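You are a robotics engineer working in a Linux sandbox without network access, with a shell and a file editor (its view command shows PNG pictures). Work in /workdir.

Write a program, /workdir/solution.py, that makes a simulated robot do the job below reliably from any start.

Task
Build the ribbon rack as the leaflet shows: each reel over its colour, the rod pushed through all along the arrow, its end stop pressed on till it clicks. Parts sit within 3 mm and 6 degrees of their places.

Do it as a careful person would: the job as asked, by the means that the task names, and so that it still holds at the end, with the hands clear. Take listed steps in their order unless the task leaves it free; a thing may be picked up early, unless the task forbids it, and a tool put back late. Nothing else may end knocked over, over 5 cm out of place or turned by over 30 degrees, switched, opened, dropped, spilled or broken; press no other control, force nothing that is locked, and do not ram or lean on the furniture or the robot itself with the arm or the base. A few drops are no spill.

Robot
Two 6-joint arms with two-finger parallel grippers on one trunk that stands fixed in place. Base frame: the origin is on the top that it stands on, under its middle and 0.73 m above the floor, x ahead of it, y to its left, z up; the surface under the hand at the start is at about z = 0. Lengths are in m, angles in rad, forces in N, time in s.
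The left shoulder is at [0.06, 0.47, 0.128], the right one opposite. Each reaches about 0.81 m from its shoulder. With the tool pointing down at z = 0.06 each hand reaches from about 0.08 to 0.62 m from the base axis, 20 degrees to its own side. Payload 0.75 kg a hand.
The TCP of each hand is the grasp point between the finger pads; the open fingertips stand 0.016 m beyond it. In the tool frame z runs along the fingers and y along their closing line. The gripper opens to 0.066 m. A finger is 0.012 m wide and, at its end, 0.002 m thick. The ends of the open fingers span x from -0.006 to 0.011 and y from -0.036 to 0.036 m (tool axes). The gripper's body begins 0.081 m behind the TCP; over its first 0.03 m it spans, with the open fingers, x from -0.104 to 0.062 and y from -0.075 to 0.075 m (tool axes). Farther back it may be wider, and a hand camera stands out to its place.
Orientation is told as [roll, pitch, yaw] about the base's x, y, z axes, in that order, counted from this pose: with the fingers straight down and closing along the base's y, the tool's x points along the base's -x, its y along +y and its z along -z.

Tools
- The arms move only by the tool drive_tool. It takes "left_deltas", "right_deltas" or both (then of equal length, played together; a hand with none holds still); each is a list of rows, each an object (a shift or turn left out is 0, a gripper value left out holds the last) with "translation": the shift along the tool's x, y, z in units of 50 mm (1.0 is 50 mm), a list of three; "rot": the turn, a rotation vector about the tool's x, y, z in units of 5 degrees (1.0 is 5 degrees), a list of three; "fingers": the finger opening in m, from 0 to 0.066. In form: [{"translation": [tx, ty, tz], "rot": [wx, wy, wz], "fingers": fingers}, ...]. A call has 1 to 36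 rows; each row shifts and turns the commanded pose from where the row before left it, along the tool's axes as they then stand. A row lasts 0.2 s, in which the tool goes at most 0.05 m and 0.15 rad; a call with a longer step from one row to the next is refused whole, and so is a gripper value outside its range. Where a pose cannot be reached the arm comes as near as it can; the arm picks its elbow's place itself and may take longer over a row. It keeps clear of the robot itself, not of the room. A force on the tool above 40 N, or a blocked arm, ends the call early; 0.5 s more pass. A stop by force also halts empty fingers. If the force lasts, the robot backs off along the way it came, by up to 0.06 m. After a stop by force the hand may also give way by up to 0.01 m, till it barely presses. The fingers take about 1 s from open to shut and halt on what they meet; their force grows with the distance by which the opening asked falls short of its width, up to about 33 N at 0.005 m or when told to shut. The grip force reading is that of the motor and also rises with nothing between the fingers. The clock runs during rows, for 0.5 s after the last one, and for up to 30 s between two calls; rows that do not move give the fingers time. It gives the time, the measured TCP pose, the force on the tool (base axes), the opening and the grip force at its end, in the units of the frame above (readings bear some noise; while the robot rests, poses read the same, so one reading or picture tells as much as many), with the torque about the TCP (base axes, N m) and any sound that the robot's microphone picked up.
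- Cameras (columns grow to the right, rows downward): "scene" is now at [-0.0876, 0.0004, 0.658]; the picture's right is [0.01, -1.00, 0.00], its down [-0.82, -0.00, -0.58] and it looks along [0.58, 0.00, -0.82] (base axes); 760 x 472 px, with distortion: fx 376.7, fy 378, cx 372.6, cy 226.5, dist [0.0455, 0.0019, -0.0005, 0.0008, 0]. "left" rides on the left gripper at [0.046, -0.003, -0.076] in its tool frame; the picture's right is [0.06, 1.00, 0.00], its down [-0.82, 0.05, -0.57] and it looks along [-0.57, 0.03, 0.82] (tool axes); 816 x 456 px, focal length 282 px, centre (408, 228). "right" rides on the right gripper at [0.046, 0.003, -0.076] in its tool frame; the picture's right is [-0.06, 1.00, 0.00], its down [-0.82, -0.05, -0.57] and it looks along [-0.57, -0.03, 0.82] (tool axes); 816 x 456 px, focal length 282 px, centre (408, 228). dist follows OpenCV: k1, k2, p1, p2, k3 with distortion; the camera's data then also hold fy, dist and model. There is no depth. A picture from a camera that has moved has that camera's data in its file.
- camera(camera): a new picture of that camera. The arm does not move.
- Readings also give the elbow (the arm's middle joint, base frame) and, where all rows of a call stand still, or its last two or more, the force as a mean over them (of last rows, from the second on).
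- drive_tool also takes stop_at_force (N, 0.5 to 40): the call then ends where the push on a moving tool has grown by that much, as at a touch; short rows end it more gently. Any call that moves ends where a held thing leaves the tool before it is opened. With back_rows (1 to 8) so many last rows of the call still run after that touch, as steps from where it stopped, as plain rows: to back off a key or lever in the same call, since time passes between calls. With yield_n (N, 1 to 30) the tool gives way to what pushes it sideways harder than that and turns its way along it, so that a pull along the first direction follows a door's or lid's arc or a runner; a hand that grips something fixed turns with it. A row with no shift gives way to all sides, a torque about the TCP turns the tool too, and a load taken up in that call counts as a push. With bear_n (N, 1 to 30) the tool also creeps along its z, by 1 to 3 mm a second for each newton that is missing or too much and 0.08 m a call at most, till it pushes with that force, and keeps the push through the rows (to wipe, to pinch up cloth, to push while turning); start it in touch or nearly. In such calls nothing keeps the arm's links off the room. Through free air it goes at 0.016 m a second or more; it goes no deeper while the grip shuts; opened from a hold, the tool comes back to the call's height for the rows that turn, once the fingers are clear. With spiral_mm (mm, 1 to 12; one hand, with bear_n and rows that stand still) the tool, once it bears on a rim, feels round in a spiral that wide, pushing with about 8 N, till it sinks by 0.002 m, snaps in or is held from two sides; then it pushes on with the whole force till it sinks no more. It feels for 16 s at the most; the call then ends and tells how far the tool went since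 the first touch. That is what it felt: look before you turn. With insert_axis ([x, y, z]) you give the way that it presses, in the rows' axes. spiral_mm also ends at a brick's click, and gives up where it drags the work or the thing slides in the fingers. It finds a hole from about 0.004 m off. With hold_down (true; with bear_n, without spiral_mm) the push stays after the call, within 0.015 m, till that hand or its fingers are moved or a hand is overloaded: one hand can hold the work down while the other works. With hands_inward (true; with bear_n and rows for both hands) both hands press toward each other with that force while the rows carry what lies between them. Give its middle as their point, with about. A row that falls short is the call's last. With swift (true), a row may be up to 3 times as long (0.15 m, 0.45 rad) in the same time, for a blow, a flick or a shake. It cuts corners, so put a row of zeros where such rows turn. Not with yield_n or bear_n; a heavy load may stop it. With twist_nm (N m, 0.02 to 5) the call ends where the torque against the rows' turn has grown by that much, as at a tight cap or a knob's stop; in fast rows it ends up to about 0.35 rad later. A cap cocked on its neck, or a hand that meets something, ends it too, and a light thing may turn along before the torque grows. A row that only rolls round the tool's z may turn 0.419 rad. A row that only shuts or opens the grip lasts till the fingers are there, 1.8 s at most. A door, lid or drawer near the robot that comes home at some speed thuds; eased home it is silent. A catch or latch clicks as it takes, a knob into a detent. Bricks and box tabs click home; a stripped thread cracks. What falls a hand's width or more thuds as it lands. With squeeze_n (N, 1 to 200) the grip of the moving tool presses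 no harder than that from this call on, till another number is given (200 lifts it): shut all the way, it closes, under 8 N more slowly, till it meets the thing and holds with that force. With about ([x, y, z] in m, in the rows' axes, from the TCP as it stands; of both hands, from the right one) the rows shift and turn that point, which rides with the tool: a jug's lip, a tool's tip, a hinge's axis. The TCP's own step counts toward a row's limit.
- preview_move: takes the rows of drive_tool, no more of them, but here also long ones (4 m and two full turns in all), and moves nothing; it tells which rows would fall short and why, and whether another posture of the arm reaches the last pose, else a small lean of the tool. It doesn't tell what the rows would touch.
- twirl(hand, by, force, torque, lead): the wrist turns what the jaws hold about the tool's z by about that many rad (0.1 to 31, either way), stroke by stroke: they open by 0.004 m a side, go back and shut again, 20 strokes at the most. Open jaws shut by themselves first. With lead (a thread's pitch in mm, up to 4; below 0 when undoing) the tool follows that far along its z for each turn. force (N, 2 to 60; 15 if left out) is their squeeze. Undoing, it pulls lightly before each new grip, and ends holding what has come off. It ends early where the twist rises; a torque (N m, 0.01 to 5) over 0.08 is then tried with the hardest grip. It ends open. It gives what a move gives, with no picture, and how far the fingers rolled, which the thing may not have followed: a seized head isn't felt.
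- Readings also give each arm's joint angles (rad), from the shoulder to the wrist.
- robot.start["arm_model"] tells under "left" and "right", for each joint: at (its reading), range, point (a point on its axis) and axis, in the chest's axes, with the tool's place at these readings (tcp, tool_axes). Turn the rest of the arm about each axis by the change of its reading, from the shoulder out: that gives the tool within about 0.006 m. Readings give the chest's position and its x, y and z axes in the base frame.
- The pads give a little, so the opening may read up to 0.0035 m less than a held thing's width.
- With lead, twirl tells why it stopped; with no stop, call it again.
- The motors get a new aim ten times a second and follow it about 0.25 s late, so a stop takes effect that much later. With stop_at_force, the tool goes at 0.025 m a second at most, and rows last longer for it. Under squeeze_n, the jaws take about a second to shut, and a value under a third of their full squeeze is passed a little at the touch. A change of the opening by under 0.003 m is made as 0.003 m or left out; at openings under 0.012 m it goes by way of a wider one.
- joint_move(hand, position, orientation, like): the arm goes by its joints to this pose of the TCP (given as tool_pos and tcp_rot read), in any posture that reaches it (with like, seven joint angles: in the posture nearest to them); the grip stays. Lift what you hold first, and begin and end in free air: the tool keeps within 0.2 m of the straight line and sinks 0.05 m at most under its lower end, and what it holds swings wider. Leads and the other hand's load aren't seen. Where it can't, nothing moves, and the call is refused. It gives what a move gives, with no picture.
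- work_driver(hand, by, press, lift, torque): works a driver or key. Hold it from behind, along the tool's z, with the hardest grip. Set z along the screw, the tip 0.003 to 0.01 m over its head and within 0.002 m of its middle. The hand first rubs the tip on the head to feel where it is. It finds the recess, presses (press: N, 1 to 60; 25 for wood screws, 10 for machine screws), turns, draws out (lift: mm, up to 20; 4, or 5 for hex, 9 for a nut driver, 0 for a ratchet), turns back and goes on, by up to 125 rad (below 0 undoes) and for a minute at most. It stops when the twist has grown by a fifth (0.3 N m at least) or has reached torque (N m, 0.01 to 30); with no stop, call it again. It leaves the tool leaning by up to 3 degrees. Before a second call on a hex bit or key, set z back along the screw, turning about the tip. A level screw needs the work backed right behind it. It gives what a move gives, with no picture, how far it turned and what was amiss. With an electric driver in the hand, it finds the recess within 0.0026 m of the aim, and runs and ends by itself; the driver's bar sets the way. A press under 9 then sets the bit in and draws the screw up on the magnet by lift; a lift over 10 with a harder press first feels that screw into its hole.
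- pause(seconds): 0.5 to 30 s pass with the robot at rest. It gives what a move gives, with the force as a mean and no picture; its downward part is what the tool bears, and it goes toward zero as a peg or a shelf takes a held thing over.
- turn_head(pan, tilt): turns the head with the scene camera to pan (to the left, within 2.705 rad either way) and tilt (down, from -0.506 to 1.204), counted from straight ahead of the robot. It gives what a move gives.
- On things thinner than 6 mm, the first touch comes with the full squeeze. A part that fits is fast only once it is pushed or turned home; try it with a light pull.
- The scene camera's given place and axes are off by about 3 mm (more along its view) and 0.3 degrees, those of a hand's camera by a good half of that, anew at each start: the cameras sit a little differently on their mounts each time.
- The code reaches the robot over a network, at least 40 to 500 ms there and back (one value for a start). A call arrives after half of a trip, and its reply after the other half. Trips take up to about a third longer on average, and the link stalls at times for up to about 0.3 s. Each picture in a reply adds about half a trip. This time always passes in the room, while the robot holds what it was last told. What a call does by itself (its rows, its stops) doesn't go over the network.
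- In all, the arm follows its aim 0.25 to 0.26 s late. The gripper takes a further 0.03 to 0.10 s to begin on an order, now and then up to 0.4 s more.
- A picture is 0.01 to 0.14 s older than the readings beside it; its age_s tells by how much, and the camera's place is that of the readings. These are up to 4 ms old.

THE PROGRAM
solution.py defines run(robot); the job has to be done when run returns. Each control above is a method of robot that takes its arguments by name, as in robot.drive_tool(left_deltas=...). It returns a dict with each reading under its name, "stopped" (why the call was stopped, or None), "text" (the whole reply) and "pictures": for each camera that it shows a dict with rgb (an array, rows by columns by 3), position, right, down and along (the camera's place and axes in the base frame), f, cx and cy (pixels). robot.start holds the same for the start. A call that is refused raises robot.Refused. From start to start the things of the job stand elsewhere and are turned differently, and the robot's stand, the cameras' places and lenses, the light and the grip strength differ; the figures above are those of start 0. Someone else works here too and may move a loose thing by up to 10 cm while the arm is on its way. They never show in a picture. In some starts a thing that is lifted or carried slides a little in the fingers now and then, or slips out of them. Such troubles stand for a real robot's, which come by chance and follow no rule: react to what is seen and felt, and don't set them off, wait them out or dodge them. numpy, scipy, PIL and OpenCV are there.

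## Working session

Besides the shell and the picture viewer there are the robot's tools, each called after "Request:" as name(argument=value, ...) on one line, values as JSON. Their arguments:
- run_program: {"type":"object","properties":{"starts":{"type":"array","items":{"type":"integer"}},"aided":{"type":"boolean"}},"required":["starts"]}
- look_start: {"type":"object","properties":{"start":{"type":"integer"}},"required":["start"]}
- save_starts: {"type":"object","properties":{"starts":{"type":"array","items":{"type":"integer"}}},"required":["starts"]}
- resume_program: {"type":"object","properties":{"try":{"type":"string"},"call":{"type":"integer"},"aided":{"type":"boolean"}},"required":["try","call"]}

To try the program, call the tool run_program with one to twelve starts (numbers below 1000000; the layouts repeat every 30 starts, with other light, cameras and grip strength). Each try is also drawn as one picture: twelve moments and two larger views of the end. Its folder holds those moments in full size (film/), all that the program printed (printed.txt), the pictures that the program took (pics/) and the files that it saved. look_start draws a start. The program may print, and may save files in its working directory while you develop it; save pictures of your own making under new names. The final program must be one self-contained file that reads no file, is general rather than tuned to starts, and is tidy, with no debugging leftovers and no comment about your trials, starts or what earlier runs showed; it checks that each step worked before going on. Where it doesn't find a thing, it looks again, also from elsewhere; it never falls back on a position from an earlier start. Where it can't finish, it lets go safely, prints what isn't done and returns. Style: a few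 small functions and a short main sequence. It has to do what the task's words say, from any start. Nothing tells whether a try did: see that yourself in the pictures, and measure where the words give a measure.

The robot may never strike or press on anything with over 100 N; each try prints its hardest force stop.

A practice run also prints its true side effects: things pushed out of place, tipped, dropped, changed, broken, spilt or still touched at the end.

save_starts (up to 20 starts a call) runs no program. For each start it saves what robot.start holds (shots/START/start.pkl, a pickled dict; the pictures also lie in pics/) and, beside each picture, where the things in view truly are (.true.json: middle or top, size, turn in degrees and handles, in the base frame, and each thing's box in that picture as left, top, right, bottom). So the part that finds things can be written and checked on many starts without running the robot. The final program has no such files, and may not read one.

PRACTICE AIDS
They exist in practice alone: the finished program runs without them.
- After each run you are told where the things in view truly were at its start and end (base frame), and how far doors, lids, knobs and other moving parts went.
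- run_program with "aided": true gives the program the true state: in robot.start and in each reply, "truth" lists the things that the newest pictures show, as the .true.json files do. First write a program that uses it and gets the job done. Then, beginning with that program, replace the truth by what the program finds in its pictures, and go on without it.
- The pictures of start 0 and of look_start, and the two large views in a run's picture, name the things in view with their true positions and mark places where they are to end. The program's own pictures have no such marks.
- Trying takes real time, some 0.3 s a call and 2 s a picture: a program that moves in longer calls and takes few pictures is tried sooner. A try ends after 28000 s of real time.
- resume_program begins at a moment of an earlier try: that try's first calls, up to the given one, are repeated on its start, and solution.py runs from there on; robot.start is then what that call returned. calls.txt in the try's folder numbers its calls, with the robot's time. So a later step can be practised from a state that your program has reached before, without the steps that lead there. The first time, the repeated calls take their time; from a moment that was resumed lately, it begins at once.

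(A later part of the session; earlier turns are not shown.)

```bash
cd /workdir; cat src/30_vision* src/35_find*
```

```text
# ---------------------------------------------------------------- fitting outlines to pictures

SHADE = 0.45


def tone(rgb):
    """Log brightness and log chroma: their steps do not depend on exposure or colour cast."""
    r, g, b = np.moveaxis(np.log(rgb + 10.0), -1, 0)
    return np.stack([(r + g + b) * 0.15, r - g, (r + g) * 0.4 - b * 0.8], -1)


class View:
    """A picture without lens distortion, and the pose of its camera."""

    def __init__(self, picture):
        rgb, self.f = picture['rgb'], picture['f']
        self.centre = np.array([picture['cx'], picture['cy']]) - 0.5
        if 'dist' in picture:
            lens, plain = (np.array([[self.f, 0, self.centre[0]], [0, fy, self.centre[1]], [0, 0, 1]])
                           for fy in (picture['fy'], self.f))
            rgb = cv2.undistort(rgb, lens, np.array(picture['dist']), None, plain)
        self.rgb = cv2.GaussianBlur(np.float32(rgb), (0, 0), 0.7)
        self.size = np.array(rgb.shape[1::-1])
        self.pose = shift(*picture['position'])
        axes = np.c_[picture['right'], picture['down'], picture['along']]
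        self.pose[:3, :3] = Rotation.from_matrix(axes).as_matrix()
        self.slopes = None

    def project(self, points):
        local = apply(inv(self.pose), points)
        return self.centre + self.f * local[..., :2] / np.maximum(local[..., 2:], 0.005), local[..., 2]

    def rays(self, pixels):
        return np.c_[(pixels - self.centre) / self.f, np.ones(len(pixels))] @ self.pose[:3, :3].T

    def on_level(self, pixels, height):
        rays, eye = self.rays(pixels), self.pose[:3, 3]
        return eye + rays * ((height - eye[2]) / np.minimum(rays[:, 2:], -1e-3))

    def sample(self, pixels):
        return cv2.remap(self.rgb, np.float32(pixels), None, cv2.INTER_LINEAR, borderMode=cv2.BORDER_REPLICATE)

    def cast(self, bodies, pixels):
        """Depth, body index, solid index, colour and how much darker it may look, as the models give them at these pixels."""
        rays, count = self.rays(pixels), len(pixels)
        depth, body, solid = np.full(count, np.inf), np.full(count, -1), np.zeros(count, int)
        colour, shade = np.tile(np.array(TABLE, float), (count, 1)), np.zeros(count)
        for index, b in enumerate(bodies):
            d, s, face = b.shape.cast(apply(inv(b.pose), self.pose[:3, 3]), rays @ b.pose[:3, :3])
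            hit = d < depth
            depth[hit], body[hit], solid[hit], colour[hit] = d[hit], index, s[hit], b.shape.colours[s[hit]]
            shade[hit] = SHADE * (1 - np.maximum(b.shape.normals[face[hit]] @ b.pose[2, :3], 0))
        return depth, body, solid, colour, shade


class Outline:
    """Points on the visible outlines of some bodies, with the step in tone that each should show."""

    def __init__(self, view, bodies, others, spacing):
        ends, owners = [], []
        for index, b in enumerate(bodies):
            e, s = b.shape.silhouette(apply(inv(b.pose), view.pose[:3, 3]))
            ends.append(apply(b.pose, e))
            owners.append(np.c_[np.full(len(s), index), s])
        ends, owners = np.vstack(ends), np.vstack(owners)
        pixels, depth = view.project(ends)
        depth = np.maximum(depth, 0.02)
        run = pixels[:, 1] - pixels[:, 0]
        length = np.minimum(norm(run, axis=1), 2000) + 1e-6
        total = np.cumsum(length)
        along = np.arange(spacing / 2, total[-1], spacing)
        edge = np.searchsorted(total, along)
        part = 1 - (total[edge] - along) / length[edge]
        part = part * depth[edge, 0] / (part * depth[edge, 0] + (1 - part) * depth[edge, 1])
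        points = ends[edge, 0] + part[:, None] * (ends[edge, 1] - ends[edge, 0])
        pixels, depth = view.project(points)
        keep = (depth > 0.02) & (pixels > 3).all(1) & (pixels < view.size - 4).all(1)
        points, pixels, depth, edge = points[keep], pixels[keep], depth[keep], edge[keep]
        run = view.project(points + 1e-3 * (ends[edge, 1] - ends[edge, 0]))[0] - pixels
        normals = np.c_[run[:, 1], -run[:, 0]] / (norm(run, axis=1, keepdims=True) + 1e-12)
        sides = [view.cast(bodies + others, pixels + side * normals) for side in (-1.0, 1.0)]
        own = [(body == owners[edge, 0]) & (solid == owners[edge, 1]) for _, body, solid, *_ in sides]
        behind = np.where(own[0], sides[1][0], sides[0][0]) > depth - 2 * MM
        steps = tone(sides[1][3]) - tone(sides[0][3])
        keep = (own[0] != own[1]) & behind & (norm(steps, axis=1) > 0.1)
        self.points, self.normals, self.steps = points[keep], normals[keep], steps[keep]
        self.leeway = np.c_[-sides[1][4], sides[0][4]][keep]

    def likeness(self, seen):
        """Size of each step seen (points along the last axis but one), of the step wanted, and how alike they are."""
        wanted = np.broadcast_to(np.float32(self.steps), seen.shape).copy()
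        wanted[..., 0] = np.clip(seen[..., 0], *(self.steps[:, :1] + self.leeway).T)
        size, least = (np.sqrt(np.einsum('...i,...i', a, a)) + 1e-6 for a in (seen, wanted))
        return size, np.maximum(least, 0.2), np.maximum(np.einsum('...i,...i', seen, wanted) / size / least, 0)

    def responses(self, view, reach):
        """How well each place along each point's normal looks like its edge."""
        offsets = np.arange(-reach - 2, reach + 3)
        across = view.project(self.points)[0][:, None] + offsets[:, None] * self.normals[:, None]
        tangents = (self.normals[:, ::-1] * (1.3, -1.3))[:, None]
        rgb = sum(view.sample(across + k * tangents) for k in (-1, 0, 1)) / 3
        tones = tone(rgb)
        size, wanted, likeness = self.likeness((tones[:, 4:] - tones[:, :-4]).swapaxes(0, 1))
        brighter = np.where(self.steps[:, :1, None] > 0, rgb[:, 4:] - rgb[:, :-4], rgb[:, :-4] - rgb[:, 4:]).min(2) > 30
        burnt = brighter & (np.maximum(rgb[:, 4:], rgb[:, :-4]).max(2) > 245)
        strength = np.maximum((np.minimum(size / np.minimum(0.5 * wanted, 0.3), 1) * likeness ** 1.5).T, 0.7 * burnt)
        slope = norm(rgb[:, 3:-1] - rgb[:, 1:-3], axis=2)
        before, here, after = slope[:, :-2], slope[:, 1:-1], slope[:, 2:]
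        peak = (here >= before) & (here > after)
        fraction = 0.5 * (before - after) / np.minimum(before - 2 * here + after, -1e-6)
        return offsets[3:-3] + np.clip(fraction, -0.5, 0.5), strength[:, 1:-1] * peak

    def matches(self, view, within=1.3):
        """For each point, from 0 to 1, how clearly its edge lies where the model has it."""
        if not len(self.points):
            return np.zeros(0)
        offsets, strength = self.responses(view, 4)
        return (strength * (abs(offsets) < within)).max(1)


def pixel_rates(view, points, pivot):
    """Motion of the points' pixels for each unit of a twist about the pivot."""
    rates = []
    for axis, unit in enumerate([1e-5] * 3 + [0.01] * 3):
        motion = pivot @ from_twist(np.eye(6)[axis] * unit) @ inv(pivot)
        rates.append((view.project(apply(motion, points))[0] - view.project(points)[0]) / unit)
    return np.stack(rates, -1)


def move_bodies(bodies, pivot, twist):
    motion = pivot @ from_twist(twist) @ inv(pivot)
    for b in bodies:
        b.pose = motion @ b.pose
    return motion


def refine(view, bodies, others, pivot, slack, reaches, twist=None, spacing=4):
    """Moves the bodies as one onto their edges in the picture; returns the twist about the pivot."""
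    twist = np.zeros(6) if twist is None else twist
    prior = 1 / np.square(slack)
    for reach in reaches:
        outline = Outline(view, bodies, others, spacing)
        if len(outline.points) < 8:
            break
        offsets, strength = outline.responses(view, int(2 * reach) + 2)
        rates = np.einsum('ni,nij->nj', outline.normals, pixel_rates(view, outline.points, pivot @ from_twist(twist)))
        step, rows = np.zeros(6), np.arange(len(rates))
        for width in np.geomspace(reach, max(reach / 3, 0.6), 5):
            miss = offsets - (rates @ step)[:, None]
            weight = strength ** 2 / (1 + (miss / width) ** 2) ** 2
            best = weight.argmax(1)
            weighted = rates.T * weight[rows, best] / (0.5 + width ** 2)
            step = np.linalg.solve(weighted @ rates + np.diag(prior), weighted @ offsets[rows, best] - prior * twist)
        move_bodies(bodies, pivot @ from_twist(twist), step)
        twist = to_twist(from_twist(twist) @ from_twist(step))
    return twist


def coarse_scores(view, outline, pivot, twists):
    """How well the outline lies on the picture's edges after each of many twists."""
    if view.slopes is None:
        tones = np.float32(tone(cv2.GaussianBlur(view.rgb, (0, 0), 1.6)))
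        view.slopes = [cv2.Sobel(tones, cv2.CV_32F, dx, 1 - dx, scale=0.55) for dx in (1, 0)]
    local = apply(inv(pivot), outline.points)
    turned = np.einsum('kij,nj->kni', Rotation.from_rotvec(twists[:, 3:], degrees=True).as_matrix(), local)
    pixels = np.float32(view.project(apply(pivot, turned + twists[:, None, :3]))[0])
    slope = sum(cv2.remap(s, pixels, None, cv2.INTER_LINEAR) * np.float32(n)[:, None]
                for s, n in zip(view.slopes, outline.normals.T))
    size, wanted, likeness = outline.likeness(slope)
    return (np.minimum(size * likeness / np.minimum(0.5 * wanted, 0.3), 1) * likeness ** 2).mean(1)


def agreement(view, bodies, others):
    """Share of the bodies' outline that the picture bears out, and the number of points that it rests on."""
    matches = Outline(view, bodies, others, 3).matches(view)
    return (matches.mean() if len(matches) > 7 else 0.0), len(matches)


def fit(view, bodies, others, pivot, slack, wide=True):
    """Fits the bodies within about twice the slack (three shifts, three turns about the pivot)."""
    slack, poses, seeds = np.array(slack, float), [b.pose for b in bodies], [np.zeros(6)]
    if wide:
        seeds += likely_twists(view, bodies, others, pivot, slack)
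    results = []
    for seed in seeds:
        move_bodies(bodies, pivot, seed)
        twist = refine(view, bodies, others, pivot, slack, (5, 3, 1.5), seed)
        share, count = agreement(view, bodies, others)
        results.append((share * (1 - 0.01 * np.sum(np.square(twist / slack))), share, count, twist))
        for b, pose in zip(bodies, poses):
            b.pose = pose
    _, share, count, twist = max(results, key=lambda result: result[0])
    move_bodies(bodies, pivot, twist)
    return share, count, twist


def likely_twists(view, bodies, others, pivot, slack, wanted=3):
    """Starting points for a fit, from a random search that narrows round its best finds."""
    outline, random = Outline(view, bodies, others, 4), np.random.default_rng(0)
    if len(outline.points) < 8:
        return []
    pick = random.permutation(len(outline.points))[:160]
    vars(outline).update({name: values[pick] for name, values in vars(outline).items()})
    twists = random.normal(size=(3000, 6)) * slack
    for spread in (0.3, 0.15, 0.08, 0):
        scores = coarse_scores(view, outline, pivot, twists) - 0.002 * np.square(twists / slack).sum(1)
        best = twists[np.argsort(-scores)[:40]]
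        twists = np.vstack([best, np.repeat(best, 25, 0) + random.normal(size=(1000, 6)) * slack * spread])
    rates, found = pixel_rates(view, outline.points, pivot), []
    for twist in best:
        if all(norm(rates @ (twist - other), axis=1).mean() > 5 for other in found):
            found.append(twist)
    return found[:wanted]


# ---------------------------------------------------------------- searching the table

FOUND = 0.66
TONE_SPREAD = np.float32([0.6, 0.13, 0.16])
TABLE_TOP = np.mgrid[0.04:0.72:0.006, -0.66:0.66:0.006, 0:1].reshape(3, -1).T
TABLE_TONE = tone(np.array(TABLE))


def unlike(tones, wanted):
    """From 0 to 1, how much tones differ from the wanted ones; strong colours may differ more."""
    square = np.square((tones - np.float32(wanted)) / TONE_SPREAD).sum(-1) / (1 + norm(wanted[..., 1:], axis=-1)) ** 2
    return square / (1 + square)


class Overview(View):
    """A picture of the whole table, its colour cast taken out by the table's own colour."""

    def __init__(self, picture):
        super().__init__(picture)
        self.tones = np.float32(tone(self.rgb))
        self.tones += TABLE_TONE - np.median(self.tones_at(TABLE_TOP[norm(TABLE_TOP - (0.28, 0, 0), axis=1) < 0.25]), axis=0)
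        bare = TABLE_TOP[unlike(self.tones_at(TABLE_TOP), TABLE_TONE) < 0.1, :2]
        self.table = TABLE_TOP[Delaunay(bare[ConvexHull(bare).vertices]).find_simplex(TABLE_TOP[:, :2]) >= 0]

    def tones_at(self, points):
        pixels = np.clip(self.project(points)[0] + 0.5, 0, self.size - 1).astype(int)
        return self.tones[pixels[..., 1], pixels[..., 0]]

    def probes(self, bodies, others, count):
        """Points on some bodies and close round them, and the tones that they may show; an unknown colour is any ribbon's."""
        corners = self.project(np.vstack([apply(b.pose, b.shape.corners) for b in bodies]))[0]
        (left, top), (right, bottom) = np.clip([corners.min(0) - 5, corners.max(0) + 5], 0, self.size).astype(int)
        grid = np.mgrid[left:right + 1, top:bottom + 1]
        pixels, size = grid.reshape(2, -1).T, grid.shape[1:]
        depth, body, _, colour, shade = self.cast(bodies + others, pixels)
        close = cv2.dilate(np.uint8((body >= 0) & (body < len(bodies))).reshape(size), np.ones((7, 7)))
        pick = np.random.default_rng(0).permutation(np.flatnonzero(close))[:count]
        paints = RIBBONS.values() if np.isnan(colour).any() else [TABLE]
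        drawn = [np.float32(np.where(np.isnan(colour), paint, colour) * (1 - 0.8 * shade[:, None])) for paint in paints]
        wanted = [tone(cv2.GaussianBlur(d.reshape(*size, 3), (0, 0), 1.1).reshape(-1, 3)[pick]) for d in drawn]
        points = self.pose[:3, 3] + self.rays(pixels) * np.nan_to_num(depth, posinf=0)[:, None]
        return np.where(body[:, None] < 0, self.on_level(pixels, 0), points)[pick], np.array(wanted)

    def misfit(self, points, wanted):
        tones = self.tones_at(points)
        return np.min([unlike(tones, w[:points.shape[-2]]) for w in wanted], axis=0).mean(-1)

    def resemblance(self, bodies, others):
        """From 0 to 1, how well the picture bears out the colours and the edges of these bodies."""
        return 0.75 * (1 - self.misfit(*self.probes(bodies, others, 2000))) + 0.25 * agreement(self, bodies, others)[0]

    def candidates(self, bodies, places):
        """The likeliest poses for the first body, with the rest fixed to it; yaws count from the line of sight."""
        home, ahead, found = bodies[0].pose, shift(0.32, self.pose[1, 3]), []
        bearings = np.arctan2(places[:, 1] - self.pose[1, 3], places[:, 0] - self.pose[0, 3])
        frames = np.tile(np.eye(4), (len(places), 1, 1))
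        frames[:, :3, :3], frames[:, :3, 3] = Rotation.from_rotvec(np.outer(bearings, (0, 0, 1))).as_matrix(), places
        for yaw in np.arange(0, 360, min(0.7 / bodies[0].shape.radius, 15)):
            level = turn(z=yaw) @ shift(*-home[:2, 3]) @ home
            points, wanted = self.probes([Body(b.name, b.shape, ahead @ level @ inv(home) @ b.pose) for b in bodies], [], 600)
            best = frames
            for count, kept in ((25, 400), (120, 40), (600, 3)):
                misfit = self.misfit((points[:count] - ahead[:3, 3]) @ best[:, :3, :3].swapaxes(1, 2) + best[:, None, :3, 3], wanted)
                best = best[np.argsort(misfit)[:kept]]
            found += zip(np.sort(misfit), best @ level)
        poses = []
        for _, pose in sorted(found, key=lambda entry: entry[0]):
            if len(poses) < 4 and all(norm(between(pose, other) / in_metres([15] * 6)) > 1 for other in poses):
                poses.append(pose)
        return poses

    def polish(self, bodies, others):
        """Slides and turns the bodies a little, first onto their colours and then onto their edges."""
        points, wanted = self.probes(bodies, others, 1200)
        pivot, best, random = shift(*bodies[0].pose[:3, 3]), np.zeros(6), np.random.default_rng(0)
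        for spread in (8, 5, 3, 1.5):
            twists = [best, *(best + in_metres(random.normal(0, spread, (100, 6)) * (1, 1, 0, 0, 0, 0.3)))]
            best = twists[self.misfit(np.array([apply(pivot @ from_twist(t) @ inv(pivot), points) for t in twists]), wanted).argmin()]
        move_bodies(bodies, pivot, best)
        fit(self, bodies, others, pivot, in_metres((2, 2, 0.01, 0.01, 0.01, 1.5)), wide=False)

    def find(self, bodies, others, near=1.0):
        """Slides and turns the bodies as one to where the picture shows them best. Returns the resemblance there."""
        first, results = bodies[0], []
        places = self.table[norm(self.table[:, :2] - first.pose[:2, 3], axis=1) < near]
        height = apply(first.pose, first.shape.corners)[:, 2].mean()
        places = places[unlike(self.tones_at(places + (0, 0, height)), TABLE_TONE) > 0.2]
        places = places[self.cast(others, self.project(places + (0, 0, height))[0])[1] < 0]
        for pose in self.candidates(bodies, places):
            move_bodies(bodies, np.eye(4), to_twist(pose @ inv(first.pose)))
            self.polish(bodies, others)
            results.append((self.resemblance(bodies, others), first.pose))
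        note('   find', first.name, len(places), *[float(r[0]) for r in results])  # dev
        score, pose = max(results, key=lambda result: result[0], default=(0, first.pose))
        move_bodies(bodies, np.eye(4), to_twist(pose @ inv(first.pose)))
        return score
```

```bash
cd /workdir; cat src/36_kit* src/40_arm* src/50_hand*
```

```text
class Kit(list):
    """All the things, each group laid out as it is packed, till a picture tells where it stands."""

    def __init__(self):
        def thing(name, shape, on=None, at=(0, 0, 0)):
            self.append(Body(name, shape, step(*at), on))
            return self[-1]
        super().__init__()
        self.base, self.bar = thing('base', BASE), thing('guide bar', BAR)
        tray = thing('divider tray', DIVIDER_TRAY)
        self.dividers = [thing('divider', DIVIDER, tray, (44 * (i - 2.5), 0, 6)) for i in range(6)]
        tray = thing('rod tray', ROD_TRAY)
        self.rod, self.stop = thing('rod', ROD, tray, (0, 0, 25)), thing('end stop', STOP, tray, (0, -51, 16))
        self.scale = thing('scale', SCALE, thing('scale holder', SCALE_TRAY), (0, 0, 4))
        tray = thing('reel tray', REEL_TRAY)
        self.reels = [thing('reel', ANY_REEL, tray, (55 * (i - 2), 0, 34)) for i in range(5)]
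        self.leaflet = thing('leaflet', LEAFLET, at=(2000, 0, 0))
        self.parts, self.sides = [*self.dividers, *self.reels, self.rod, self.stop, self.bar, self.scale], (-1.0, 1.0)

    def split(self, support):
        """A support with what rests on it, and all else."""
        return [b for b in self if b.on is support], [b for b in self if b.on is not support]

    def free_space(self, points):
        """How far these points keep from the leaflet and from the table's sides, where there may be walls."""
        return min(self.leaflet.distance(points), points[:, 1].min() - self.sides[0], self.sides[1] - points[:, 1].max())

    def locate(self, view, support, near=1.0):
        group, others = self.split(support)
        if support.missing:
            return self.search(view, support)
        if support is self.leaflet:
            self.sides = view.table[:, 1].min(), view.table[:, 1].max()
            support.pose = shift(self.base.pose[0, 3] + 0.13, self.base.pose[1, 3]) @ turn(z=-90)
            return fit(view, group, others, support.pose, in_metres((90, 35, 0.01, 0.01, 0.01, 8)))[0] > 0.2
        if support is self.reels[0].on and self.reels[0].name == 'reel':
            view.find(group, others)
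            self.tell_colours(view)
            near = 0.03
        return view.find(group, others, near) > FOUND

    def search(self, view, part):
        """Looks all over the table for a missing part, whichever side it lies on. Tells whether it has a place now."""
        others = [b for b in self if b is not part]
        best = max(FOUND, view.resemblance([part], others) + 0.1 if part.on else 0)
        for lying in (np.eye(4), turn(x=90), turn(y=90)):
            heights = apply(lying, part.shape.corners)[:, 2]
            guess = Body(part.name, part.shape, shift(z=-heights.min()) @ lying)
            score = view.find([guess], others) if np.ptp(heights) < 0.065 else 0
            if score > best:
                best, part.pose, part.on, part.loose = score, guess.pose, part, False
        part.missing = part.on is None
        return not part.missing

    def tell_colours(self, view):
        costs = [[-view.resemblance([Body(name, shape, reel.pose)], [b for b in self if b is not reel])
                  for name, shape in REELS.items()] for reel in self.reels]
        note(np.round(costs, 2))  # dev
        for reel, index in zip(self.reels, linear_sum_assignment(costs)[1]):
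            reel.name, reel.shape = list(REELS.items())[index]


# ---------------------------------------------------------------- the arms

DOWN = turn(y=180)
JOINT_LIMITS = np.array([(-170, 170), (-88, 78), (-99, 163), (-170, 170), (12, 123), (-171, 171)])
PLAY = np.array([(0.35, 0.5, 0.9, 0.35, 0.45, 0.4), (0, 2.5, 0.3, 0, 0, 0)])  # degrees, and more for each metre of reach
SAG = np.array([(0, -0.4, 0.5, 0, 0, 0), (0, 2.9, -0.3, 0, 0, 0)])
RUN_UP = np.array([0.3, 0.8, 0.5, 0.5, 0.5, 0.5])
STIFFNESS = np.array([1.25, 5, 5.2, 1.05, 1.4, 0.5])  # N m for each degree


class Trouble(Exception):
    """A step did not work out."""


class Arm:
    """One arm as its motors read it: kinematics, the pose last commanded (aim) and the lag of its joints."""

    def __init__(self, robot, side):
        self.robot, self.side, self.sign = robot, side, 1 if side == 'left' else -1
        model = robot.start['arm_model'][side]
        points = np.array([model['point'][i] for i in (1, 3, 5)] + [model['tcp']])
        self.shoulder = points[0] + robot.start['chest position']
        self.links = norm(np.diff(points, axis=0), axis=1)
        self.take(robot.start)
        self.aim, self.goal, self.trim = self.reading, self.reading, np.zeros((2, 6))

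    def take(self, reply):
        self.reply, self.opening = reply, reply[self.side + '_gripper_width']
        self.force = np.array(reply[self.side + '_contact_force'])
        self.reading = shift(*reply[self.side + '_tool_pos'])
        self.reading[:3, :3] = Rotation.from_euler('xyz', reply[self.side + '_tcp_rot']).as_matrix() @ DOWN[:3, :3]

    @property
    def joints(self):
        return self.inverse(self.reading)

    def forward(self, q):
        upper, fore, hand = self.links
        return (shift(*self.shoulder) @ turn(z=q[0]) @ turn(y=q[1]) @ shift(z=upper) @ turn(y=q[2]) @ shift(z=fore)
                @ turn(z=q[3]) @ turn(y=q[4]) @ turn(z=q[5]) @ shift(z=hand))

    def elbow(self, pose):
        q = self.inverse(pose)
        return apply(turn(z=q[0]) @ turn(y=q[1]), (0, 0, self.links[0])) + self.shoulder

    def inverse(self, pose):
        upper, fore, hand = self.links
        x, y, z = wrist = pose[:3, 3] - hand * pose[:3, 2] - self.shoulder
        elbow = np.arccos(np.clip((wrist @ wrist - upper ** 2 - fore ** 2) / (2 * upper * fore), -1, 1))
        lean = np.arctan2(np.hypot(x, y), z) - np.arctan2(fore * np.sin(elbow), upper + fore * np.cos(elbow))
        q = np.degrees([np.arctan2(y, x), lean, elbow])
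        rest = (turn(z=q[0]) @ turn(y=q[1] + q[2])).T @ pose
        angles = np.arctan2(rest[1, 2], rest[0, 2]), np.arccos(min(rest[2, 2], 1)), np.arctan2(rest[2, 1], -rest[2, 0])
        return np.concatenate([q, np.degrees(angles)])

    def room(self, pose):
        """Degrees left to the nearest end of a joint, or steps of 2 mm to the full stretch; below zero is out of reach."""
        q, wrist = self.inverse(pose), pose[:3, 3] - self.links[2] * pose[:3, 2] - self.shoulder
        stretch = (0.993 * self.links[:2].sum() - norm(wrist)) / (2 * MM)
        return min((q - JOINT_LIMITS[:, 0]).min(), (JOINT_LIMITS[:, 1] - q).min(), stretch)

    def clearance(self, points):
        """Steps of 2 mm between these points and the foot of the arm or the trunk."""
        to_foot = norm(points[:, :2] - self.shoulder[:2], axis=1) - 0.15 + 0.32 * points[:, 2]
        return min(to_foot.min(), norm(points[:, :2], axis=1).min() - 0.08) / (2 * MM)

    def reaches(self, pose):
        """Asks the robot whether it can come down to this pose, and go a little nearer to its shoulder."""
        inward = (self.shoulder - pose[:3, 3]) * (1, 1, 0)
        line = self.line(self.aim, step(z=100) @ pose, 1)
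        aims = [line[len(line) // 2], line[-1], shift(*4 * MM * inward / norm(inward)) @ pose]
        return 'fall short' not in self.robot.preview_move(**{self.side + '_deltas': self.rows(aims)})['text']

    def strain(self, force):
        """How far each joint has to be aimed ahead for the tool to push with this force."""
        q = self.joints
        shifts = np.array([(self.forward(q + nudge) - self.forward(q))[:3, 3] for nudge in 0.01 * np.eye(6)])
        return shifts @ force / np.radians(0.01) / STIFFNESS

    def rows(self, aims):
        steps = [between(a, b) for a, b in zip([self.aim] + aims, aims)]
        return [{'translation': (s[:3] / 0.05).tolist(), 'rot': (s[3:] / 5).tolist()} for s in steps]

    def play_out(self, aims):
        """Commands these poses, one a row."""
        for first in range(0, len(aims), 36):
            part = aims[first:first + 36]
            self.take(self.robot.drive_tool(**{self.side + '_deltas': self.rows(part)}))
            self.aim = part[-1]
            if self.reply['stopped'] or 'out of reach' in self.reply['text']:
                self.aim = self.goal = self.reading
                note(self.reply['text'][:300])  # dev
                raise Trouble(f"the {self.side} arm was stopped: {self.reply['stopped'] or 'out of reach'}")

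    def line(self, start, goal, pace):
        """Poses on a straight line; the tool turns the way round that the joints allow."""
        first, last = self.inverse(start), self.inverse(goal)
        swing = max(norm(between(start, goal)[3:]), abs(last[5] - first[5]) + abs(last[0] - first[0]))
        length = max(norm(goal[:3, 3] - start[:3, 3]), abs(last - first)[:3].max() / 200)
        count = int(max(length / pace, swing / 5.5)) + 1
        poses = []
        for part in np.arange(1, count + 1) / count:
            pose = self.forward(first + part * (last - first))
            pose[:3, 3] = start[:3, 3] + part * (goal[:3, 3] - start[:3, 3])
            poses.append(pose)
        return poses

    def joint_path(self, poses, pace):
        line = poses[:1]
        for goal in poses[1:]:
            if self.room(goal) < -2:
                raise Trouble(f'the {self.side} arm cannot reach {goal[:3, 3].round(3)}')
            line += self.line(line[-1], goal, pace)
        return np.array([self.inverse(pose) for pose in line])

    def follow(self, path, gain=0):
        """Leads the joints along a path, each aimed ahead by its sag and by the play that friction gives it.

        With a gain, what a joint misses at the end trims its lag for the way that it last went.
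        """
        lag, aims = path[0] - self.inverse(self.aim), []
        for before, q in zip(path, path[1:]):
            rising, most = np.int8(q > before), np.minimum(12 * abs(q - before), 1)
            reach = 1, norm(self.forward(q)[:2, 3] - self.shoulder[:2])
            wanted = rising.choose(self.trim) + reach @ (SAG + (0.5 - rising) * PLAY)
            lag += np.clip(wanted - lag, -most, most)
            aims.append(self.forward(q - lag))
        self.goal = self.forward(path[-1])
        self.play_out(aims)
        self.trim[rising, range(6)] += gain * np.clip(self.joints - path[-1], -0.6, 0.6) * (abs(wanted - lag) < 0.05)

    def run_up(self, goal, onward, gain):
        """Backs off, and comes to the goal with each joint moving the way that leads onward."""
        q, now = self.inverse(goal), self.joints
        back = q - np.where(self.inverse(onward) > q, RUN_UP, -RUN_UP)
        self.follow(np.linspace(now, back, int(abs(back - now).max() / 0.8) + 5), gain)
        note('     back', (self.joints - back).round(2).tolist())  # dev
        self.follow(np.linspace(back, q, 7), gain)
        note('     forth', (self.joints - q).round(2).tolist(), self.trim.round(2).tolist())  # dev

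    def jump(self, pose):
        """Goes by the joints to a pose, which is then the aim whatever that was before."""
        angles = Rotation.from_matrix(pose[:3, :3] @ DOWN[:3, :3]).as_euler('xyz')
        self.take(self.robot.joint_move(hand=self.side, position=pose[:3, 3].tolist(), orientation=angles.tolist(),
                                        like=self.reply[self.side + '_joint angles']))
        self.aim = self.goal = pose

    def grip(self, opening):
        """Sets the fingers' opening in mm."""
        if opening == 0 or abs(opening * MM - self.opening) > 2 * MM:
            self.take(self.robot.drive_tool(**{self.side + '_deltas': [{'fingers': min(opening, 66) * MM}]}))


# ---------------------------------------------------------------- the hands, steered by their cameras

FIRST_LOOK, NEXT_LOOK = (8, 8, 7, 3, 3, 3), (1.5, 1.5, 1.5, 0.7, 0.7, 0.7)
CLEAR, ELBOW_ROOM, ENOUGH_ROOM = 0.105, 0.095, 16
HAND_CORNERS = np.array([(x, y, -60) for x in (-20, 20) for y in (-52, 52)] + [(-63, 0, -160)]) * MM
HAND_BULK = np.array([(x, y * side, z) for side in (-1, 1) for x, y, z in (
    (-22, 75, -81), (22, 75, -81), (62, 20, -81), (-104, 20, -81), (-104, 20, -130), (-30, 30, -200), (30, 30, -200))]) * MM


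class Lost(Trouble):
    """A thing is not where it was thought to be."""


class Hand(Arm):
    """An arm that knows from its pictures how far its tool truly lies from where it is read."""

    def __init__(self, robot, side, world):
        self.world, self.mate, self.load, self.hold, self.way = world, None, None, None, None
        self.offset, self.skew = np.zeros(3), np.eye(3)
        super().__init__(robot, side)
        self.mount = inv(self.reading) @ View(robot.start['pictures'][side]).pose
        self.eye, self.home = self.mount, shift(0.3, 0.4 * self.sign, 0.26) @ DOWN

    @property
    def pose(self):
        pose = shift(*self.reading[:3, 3] + self.offset)
        pose[:3, :3] = self.skew @ self.reading[:3, :3]
        return pose

    @pose.setter
    def pose(self, pose):
        self.offset, self.skew = pose[:3, 3] - self.reading[:3, 3], pose[:3, :3] @ self.reading[:3, :3].T

    def take(self, reply):
        super().take(reply)
        if self.load:
            self.load.pose = self.pose @ self.hold

    def as_read(self, pose):
        read = shift(*pose[:3, 3] - self.offset)
        read[:3, :3] = self.skew.T @ pose[:3, :3]
        return read

    def carrying(self, pose):
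        """Where the tool has to be for its load to have this pose."""
        return pose @ inv(self.hold)

    def holds(self):
        if self.load:
            self.grip(0)
        return bool(self.load) and self.opening / MM > max(self.way.width - 4, 0.8)

    def raised(self, pose):
        """This tool pose, lifted till fingers and load pass over all things."""
        lowest = pose[2, 3] - 20 * MM
        if self.load:
            lowest = min(lowest, apply(pose @ self.hold, self.load.shape.corners)[:, 2].min())
        return shift(z=max(CLEAR - lowest, 0)) @ pose

    def move(self, *goals, pace=0.025):
        self.follow(self.joint_path([self.reading] + [self.as_read(goal) for goal in goals], pace))

    def margin(self, pose):
        """The least room that a pose leaves the joints, the hand and its load, as far as it matters."""
        read, points = self.as_read(pose), apply(pose, HAND_BULK)
        rooms = [ENOUGH_ROOM, self.room(read), self.clearance(apply(read, HAND_CORNERS)),
                 (ELBOW_ROOM - self.sign * (self.elbow(read) - self.shoulder)[1]) / (2 * MM)]
        if self.load:
            load = apply(pose, np.linspace(0, apply(self.hold, self.load.shape.corners[::5]), 8).reshape(-1, 3))
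            rooms, points = rooms + [self.clearance(load)], np.vstack([points, load])
        return min(*rooms, self.world.free_space(points) / (2 * MM))

    def fly(self, goal):
        """Goes over all things to the goal. Where the straight way is tight, it turns at a roomier place."""
        first, last = self.raised(self.pose), self.raised(goal)
        height, enough, flights = max(first[2, 3], last[2, 3]), min(self.margin(first), self.margin(last), 12) - 2, []
        spots = [first[:3, 3], last[:3, 3]] + [(x, y * self.sign, height) for y in (0.25, 0.12, 0.38) for x in (0.3, 0.38, 0.22)]
        for stops in [[]] + [[shift(*spot - end[:3, 3]) @ end for end in (first, last)] for spot in spots]:
            stops = [first, *stops, last]
            flight = [self.raised(pose) for a, b in zip(stops, stops[1:]) for pose in self.line(a, b, 0.029)]
            flights.append((min(map(self.margin, flight)), flight))
            if flights[-1][0] > enough:
                break
        if len(flights) > 1: note('  FLY', self.side, enough, *[float(f[0]) for f in flights])  # dev
        self.move(first, *max(flights, key=lambda entry: entry[0])[1], goal, pace=0.03)
        self.trim -= self.trim.mean(0) / 2

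    def feel(self, *goals, pace=0.002):
        """Goes on from the last goal where it may touch something."""
        self.follow(self.joint_path([self.goal] + [self.as_read(goal) for goal in goals], pace))

    def spiral(self):
        """Bears down and feels round for an opening. Tells whether the load sank; if not, it is lifted off."""
        before = self.reading  # dev
        self.take(self.robot.drive_tool(**{self.side + '_deltas': [{}] * 3}, bear_n=6, spiral_mm=3,
                                        insert_axis=(-self.pose[2, :3]).tolist()))
        self.aim = self.goal = self.reading
        note('  SPIRAL', ((self.reading - before)[:3, 3] * 1000).round(1), self.reply['stopped'])  # dev
        if self.reply['stopped']:
            return True
        self.feel(step(z=35) @ self.pose, pace=0.004)
        self.jump(self.reading)
        return False

    def sink(self, goal, pace=0.002):
        """Goes down to a goal, and aims up to 6 mm lower where the hand stays above it. Returns that allowance."""
        extra = 0
        for _ in range(3):
            self.feel(shift(z=-extra) @ goal, pace=pace)
            short = self.pose[2, 3] - goal[2, 3]
            if short < 1.2 * MM or extra > 5 * MM:
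                break
            extra = min(extra + short, 6 * MM)
        return shift(z=-extra)

    def settle(self, goal, onward, within, about=np.eye(4), tries=range(1, 8)):
        """Comes to the goal again and again till a frame on the tool misses by less than given (mm, degrees)."""
        for attempt in range(tries.stop):
            self.run_up(self.as_read(goal), self.as_read(onward), 0.7 / (1 + attempt / 4))
            miss = between(goal @ about, self.pose @ about)
            note('   settle', attempt, miss)  # dev
            if attempt in tries and (abs(miss) < in_metres(within) * (1 + attempt / 8)).all():
                return

    def park(self):
        self.fly(shift(*self.home[:3, 3] - self.pose[:3, 3]) @ self.pose if self.load else self.home)

    def picture(self):
        view = View(self.robot.camera(camera=self.side)['pictures'][self.side])
        self.reading = view.pose @ inv(self.mount)
        return self.place_view(view)

    def place_view(self, view):
        view.pose = self.pose @ self.eye
        if self.load:
            self.load.pose = self.pose @ self.hold
        return view

    def clutter(self, bodies):
        """What may hide these bodies or lie behind them."""
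        middle = self.pose[:3, 3]
        near = [b for b in self.world if b not in bodies and norm(b.pose[:3, 3] - middle) < 0.25 + b.shape.radius]
        return near + finger_bodies(self.pose, self.opening) + finger_bodies(self.mate.pose, self.mate.opening)

    def calibrate(self):
        """Finds from the open fingertips how the camera sits on the hand."""
        view = self.picture()
        tips, roots = (finger_bodies(self.pose, self.opening, [kind]) for kind in (FINGERTIPS, FINGER_ROOTS))
        share, _, twist = fit(view, tips, roots, view.pose, in_metres((2, 2, 2, 0.2, 0.2, 0.2)))
        note('calibrate', share, twist)  # dev
        if share > 0.4:
            self.eye = self.eye @ inv(from_twist(twist))

    def sight(self, support, slack=NEXT_LOOK):
        """Takes a picture and corrects the tool's pose by a support and the things on it."""
        view, bodies = self.picture(), [b for b in self.world if b.on is support and not b.loose]
        for slack in dict.fromkeys((slack, FIRST_LOOK)):
            copies = [Body(b.name, b.shape, b.pose) for b in bodies]
            share, count, twist = fit(view, copies, self.clutter(bodies), self.pose, in_metres(slack), wide=slack[0] > 2)
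            note('  sight', self.side, support.name, share, count, twist)  # dev
            if share > 0.3 and count > 40:
                self.pose = self.pose @ inv(from_twist(twist))
                return self.place_view(view)
        shot(self, view, 'lost')  # dev
        raise Lost(f'the {support.name} is not where it was')

    def measure(self, view, body, slack, least=0.3):
        """Corrects the pose of a body and of what rests on it. The slack counts in its axes; a load turns about the fingers."""
        before = body.pose
        pivot = before @ shift(*inv(self.hold)[:3, 3]) if body is self.load else before
        share, count, twist = fit(view, [body], self.clutter([body]), pivot, in_metres(slack), wide=max(slack) > 2)
        note('  measure', self.side, body.name, share, count, twist)  # dev
        if share < least:
            body.pose = before
        for b in self.world:
            if b.on is body and b is not body:
                b.pose = body.pose @ inv(before) @ b.pose
        if body is self.load:
            self.hold = inv(self.pose) @ body.pose
        return share >= least
```

```bash
cd /workdir; cat src/60_handling* src/70_steps*
```

```text
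# ---------------------------------------------------------------- picking and placing

FLIPS = np.eye(4), turn(z=180)
BETWEEN_PADS = 1, 0, 1, 0, 1, 0
SNUG, LOOSE = (1, 1, 0.3, 1, 1, 1), (4, 4, 0.5, 0.5, 0.5, 4)


def lean(pitch):
    """A tool that closes along y and points down and, by the pitch, along x; its camera is on the side of -x."""
    return turn(y=-pitch) @ DOWN


Way = namedtuple('Way', 'cost grip width taken_as put_as')


def worth(hand, way):
    """The least room that a way of moving a part leaves the arm, less the way's own cost."""
    return min(hand.margin(shift(z=z) @ pose @ way.grip) for pose in (way.taken_as, way.put_as) for z in (0, 0.095)) - way.cost


def crowding(hand, part, way):
    """A cost for fingers that come within 3 mm of the table or of other things, and for the hand within 12 mm."""
    fingers = np.vstack([(FINGER_POINTS + (0, way.width / 2 + 5, 0)) * (1, side, 1) for side in (-1, 1)]) * MM
    gaps = [3 * MM]
    for tool in (way.taken_as @ way.grip, way.put_as @ way.grip):
        near = [b for b in hand.world if b is not part and norm(b.pose[:3, 3] - tool[:3, 3]) < b.shape.radius + 0.13]
        for points, spare in ((apply(tool, fingers), 0), (apply(tool, HAND_BULK), 9 * MM)):
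            gaps += [gap - spare for gap in (points[:, 2].min(), *(b.distance(points) for b in near))]
    return 3 * (3 - min(gaps) / MM)


def best_way(hand, part, ways):
    for way in sorted(ways, key=lambda way: crowding(hand, part, way) - worth(hand, way))[:20]:
        hand.grip(way.width + 16)
        if all(hand.reaches(hand.as_read(pose @ way.grip)) for pose in (way.taken_as, way.put_as)):
            note(' WAY', hand.side, worth(hand, way), way.cost, crowding(hand, part, way), way.width, hand.inverse(way.taken_as @ way.grip).round().tolist(), hand.inverse(way.put_as @ way.grip).round().tolist())  # dev
            return way
        note(' refused', worth(hand, way))  # dev
    raise Trouble(f'the {hand.side} arm finds no way to reach the {part.name} and its place')


def backed(tool, distance):
    """This tool pose, drawn back (mm) as steeply as it can go without moving along its closing line."""
    way = np.array([0, 0, 1]) - tool[2, 1] * tool[:3, 1]
    return step(*way * distance / norm(way)) @ tool


def grasp(hand, part, way, clear, slack=None, gap=10):
    """Comes down on a part from so far (mm) above its grip and shuts the fingers on it."""
    part.pose, grip, width = way.taken_as, way.grip, way.width
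    hand.grip(width + 24)
    hand.fly(step(z=25 + 30 * abs((part.pose @ grip)[2, 1])) @ backed(part.pose @ grip, clear))
    hand.sight(part.on, FIRST_LOOK)
    hand.move(backed(part.pose @ grip, clear + 5))
    view = hand.sight(part.on)
    if not hand.measure(view, part, slack or (LOOSE if part.loose else SNUG)):
        shot(hand, view, 'missing')  # dev
        part.missing = True
        raise Lost(f'the {part.name} is not where it was')
    shot(hand, view, 'pick')  # dev
    goal = part.pose @ grip
    hand.grip(width + gap)
    hand.settle(backed(goal, clear), goal, (2, 1.5, 3, 1, 1, 1), tries=range(4))
    hand.sink(goal, pace=0.005)
    note('  at part', between(part.pose, hand.pose @ inv(grip)))  # dev
    hand.grip(0)
    if not -4 < hand.opening / MM - width < 0.8:
        note('  opening', hand.opening * 1000)  # dev
        raise Lost(f'the {part.name} was not gripped')
    hand.load, hand.way, part.on, part.loose, part.missing = part, way, None, False, False
    hand.hold = from_twist(between(hand.pose, goal) * BETWEEN_PADS) @ inv(grip)
    note('  hold', hand.opening * 1000, between(inv(grip), hand.hold))  # dev


def pick(hand, part, ways, clear, **options):
    """Takes a part in the best of these ways, unless the hand has it already, and returns that way."""
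    if hand.load is not part:
        grasp(hand, part, best_way(hand, part, ways), clear, **options)
        hand.feel(step(z=15) @ hand.pose, pace=0.004)
        hand.move(hand.raised(hand.pose))
    return hand.way


def let_go(hand, support, opening):
    part, hand.load = hand.load, None
    hand.grip(opening)
    part.on = support
    hand.feel(backed(hand.pose, 12), pace=0.003)
    hand.move(backed(hand.pose, 30))


def withdraw(hand):
    """Takes a hand up and away, with its load if it still has one."""
    if not hand.holds():
        if hand.load:
            hand.load.missing, hand.load = True, None
        hand.grip(hand.opening / MM + 10)
    hand.feel(backed(hand.pose, 12), pace=0.003)
    hand.park()


def tilted(seat, corner, offset, tilt):
    """A pose off the seat by a shift (mm), and turned about a corner of the part."""
    return seat @ step(*np.add(corner, offset)) @ turn(*tilt) @ inv(step(*corner))


def height(part, seat):
    return (part.pose[2, 3] - seat[2, 3]) / MM


def lower(hand, seat, heights, rim):
    """Lowers the load from height to height above its seat (mm). Tells whether it got past the rim without being held up."""
    for z in heights:
        hand.feel(hand.carrying(step(z=z) @ seat))
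        note('  DOWN', z, between(seat, hand.load.pose), hand.force, CALLS[0])  # dev
        if height(hand.load, seat) > max(z + 3, rim - 2):
            return False
    return True


def insert(hand, base, start, enter, within, slip, tries=4):
    """Lines the load up at a start right above its place, and calls enter till that tells that it went in."""
    part = hand.load
    hand.fly(hand.carrying(step(z=25) @ start))
    hand.measure(hand.sight(base, FIRST_LOOK), part, slip)
    for attempt in range(tries):
        hand.move(hand.carrying(step(z=4) @ start), pace=0.008)
        view = hand.sight(base)
        hand.measure(view, part, np.multiply(slip, 2 if attempt else 1))
        shot(hand, view, 'above')  # dev
        hand.settle(hand.carrying(start), hand.carrying(step(z=-10) @ start), within, hand.hold)
        note(' START', part.name, attempt, between(start, part.pose), CALLS[0])  # dev
        if enter():
            note(' INSERT ok', part.name, attempt)  # dev
            return True
        note(' INSERT failed', part.name, attempt)  # dev
        hand.feel(step(z=max(height(part, start) * -1, 2)) @ hand.pose, pace=0.004)
    return False


def is_down(hand, base, seat, slip, short):
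    """Looks whether the load has got to less than so much (mm) above its seat."""
    view = hand.sight(base)
    hand.measure(view, hand.load, slip)
    shot(hand, view, 'in')  # dev
    note('  THEN', between(seat, hand.load.pose), CALLS[0])  # dev
    return height(hand.load, seat) < short


def check_seated(hand, part, seat, slack):
    part.pose, part.loose = seat, True
    view = hand.sight(part.on)
    seen, miss = hand.measure(view, part, slack), between(seat, part.pose)
    note(' SEATED', part.name, seen, miss)  # dev
    shot(hand, view, 'seated')  # dev
    if not seen or norm(miss[:3]) > 3 * MM or norm(miss[3:]) > 5:
        raise Trouble(f'the {part.name} does not sit right')
    part.pose, part.loose = seat, False


def sits(part, seat):
    return part.on is not None and not part.loose and norm(part.pose[:3, 3] - seat[:3, 3]) < MM


def make_way(worker):
    if worker.mate.pose[1, 3] * worker.mate.sign < 0.3:
        worker.mate.park()


def deliver(hands, part, base, seat, free_seats, ways, move):
    """Brings a part to its seat with one hand or, where none reaches both, by way of a free seat."""
    def value(plan):
        return min(max(worth(hand, way) for way in ways(a, b)) for hand, a, b in plan) - 7 * len(plan)
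    for hand in hands:
        if hand.load is part:
            move(hand, part, base, seat)
    if sits(part, seat):
        return
    plans = [[(hand, part.pose, seat)] for hand in hands]
    first, second = sorted(hands, key=lambda hand: norm(hand.shoulder - part.pose[:3, 3]))
    plan = max(plans + [[(first, part.pose, via), (second, via, seat)] for via in free_seats], key=value)
    note('PLAN', part.name, [(hand.side, round(max(worth(hand, way) for way in ways(a, b))), round((inv(base.pose) @ b)[0, 3] * 1000)) for hand, a, b in plan])  # dev
    for hand, _, goal in plan:
        make_way(hand)
        move(hand, part, base, goal)


# ---------------------------------------------------------------- dividers and reels

def slot(base, x):
    return base.pose @ step(x, ROW, DECK - 12)


def cradle(base, x):
    return base.pose @ step(x, ROW, DECK + 29.3)


def divider_ways(pose, seat):
    grips = [(abs(pitch - 20) / 10, step(z=36) @ turn(z=90) @ lean(pitch), 12) for pitch in range(-30, 41, 10)]
    grips += [(9, step(z=36) @ lean(pitch), 46) for pitch in (-25, -10, 10, 25)]
    return [Way(*grip, pose @ a, seat @ b) for grip in grips for a in FLIPS for b in FLIPS]


def reel_ways(pose, seat):
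    in_tray = pose[2, 3] < (DECK + 20) * MM
    return [Way(abs(pitch - 18) / 10 + abs(roll) / 30, step(0, -3, 20.5) @ turn(z=90) @ lean(pitch) @ step(-8, 0, -16), 24,
                pose @ a @ turn(x=roll), seat @ b)
            for pitch in range(2, 43, 8) for roll in ((-30, -15, 0) if in_tray else (0,)) for a in FLIPS for b in FLIPS]


def stand_on_deck(hand, base, part):
    """Sets a divider down in front of the slots, so that it can be taken anew."""
    x, _, _ = (inv(base.pose) @ hand.way.put_as)[:3, 3] / MM
    spots = [shift(*apply(base.pose, np.array([at, -33, DECK]) * MM) - hand.way.put_as[:3, 3]) @ hand.way.put_as
             for at in sorted(CRADLES.values(), key=lambda at: abs(at - x))]
    spot = max(spots, key=lambda spot: min(hand.margin(hand.carrying(spot)), 8))
    hand.fly(hand.carrying(step(z=20) @ spot))
    hand.sink(hand.carrying(spot))
    let_go(hand, base, hand.way.width + 12)
    part.pose, part.loose = spot, True


def move_divider(hand, part, base, seat):
    def enter():
        return lower(hand, seat, (14, 7, 0.5), 12) and is_down(hand, base, seat, slip, 4.5)
    way = pick(hand, part, divider_ways(part.pose, seat), 45, gap=12)
    seat, slip = way.put_as, (1, 0.5, 0.2, 1, 0.5, 0.5)
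    if not insert(hand, base, step(z=22) @ seat, enter, (0.6, 0.7, 2.5, 1, 1, 0.5), slip):
        stand_on_deck(hand, base, part)
        raise Trouble('the divider does not go in')
    let_go(hand, base, way.width + 12)
    check_seated(hand, part, seat, (1, 0.3, 2, 1, 1, 1))


def move_reel(hand, part, base, seat):
    def enter():
        return lower(hand, seat, (3.5,), 18) and is_down(hand, base, seat, slip, 16)
    seat, slip = pick(hand, part, reel_ways(part.pose, seat), 15).put_as, (1, 0.5, 0.5, 0.01, 0.5, 0.5)
    if not insert(hand, base, step(z=52) @ seat, enter, (0.7, 2, 3, 9, 1, 1), slip):
        raise Trouble(f'the {part.name} does not go in')
    let_go(hand, base, 32)
    check_seated(hand, part, seat, (1, 0.3, 2, 0.01, 1, 1))


def from_the_right(base, places):
    return sorted(places, key=lambda x: slot(base, x)[1, 3])


def set_divider(hands, kit, part, x, free):
    deliver(hands, part, kit.base, slot(kit.base, x), [slot(kit.base, at) for at in free], divider_ways, move_divider)


def set_reel(hands, kit, part, x, free):
    deliver(hands, part, kit.base, cradle(kit.base, x), [cradle(kit.base, at) for at in free], reel_ways, move_reel)
```

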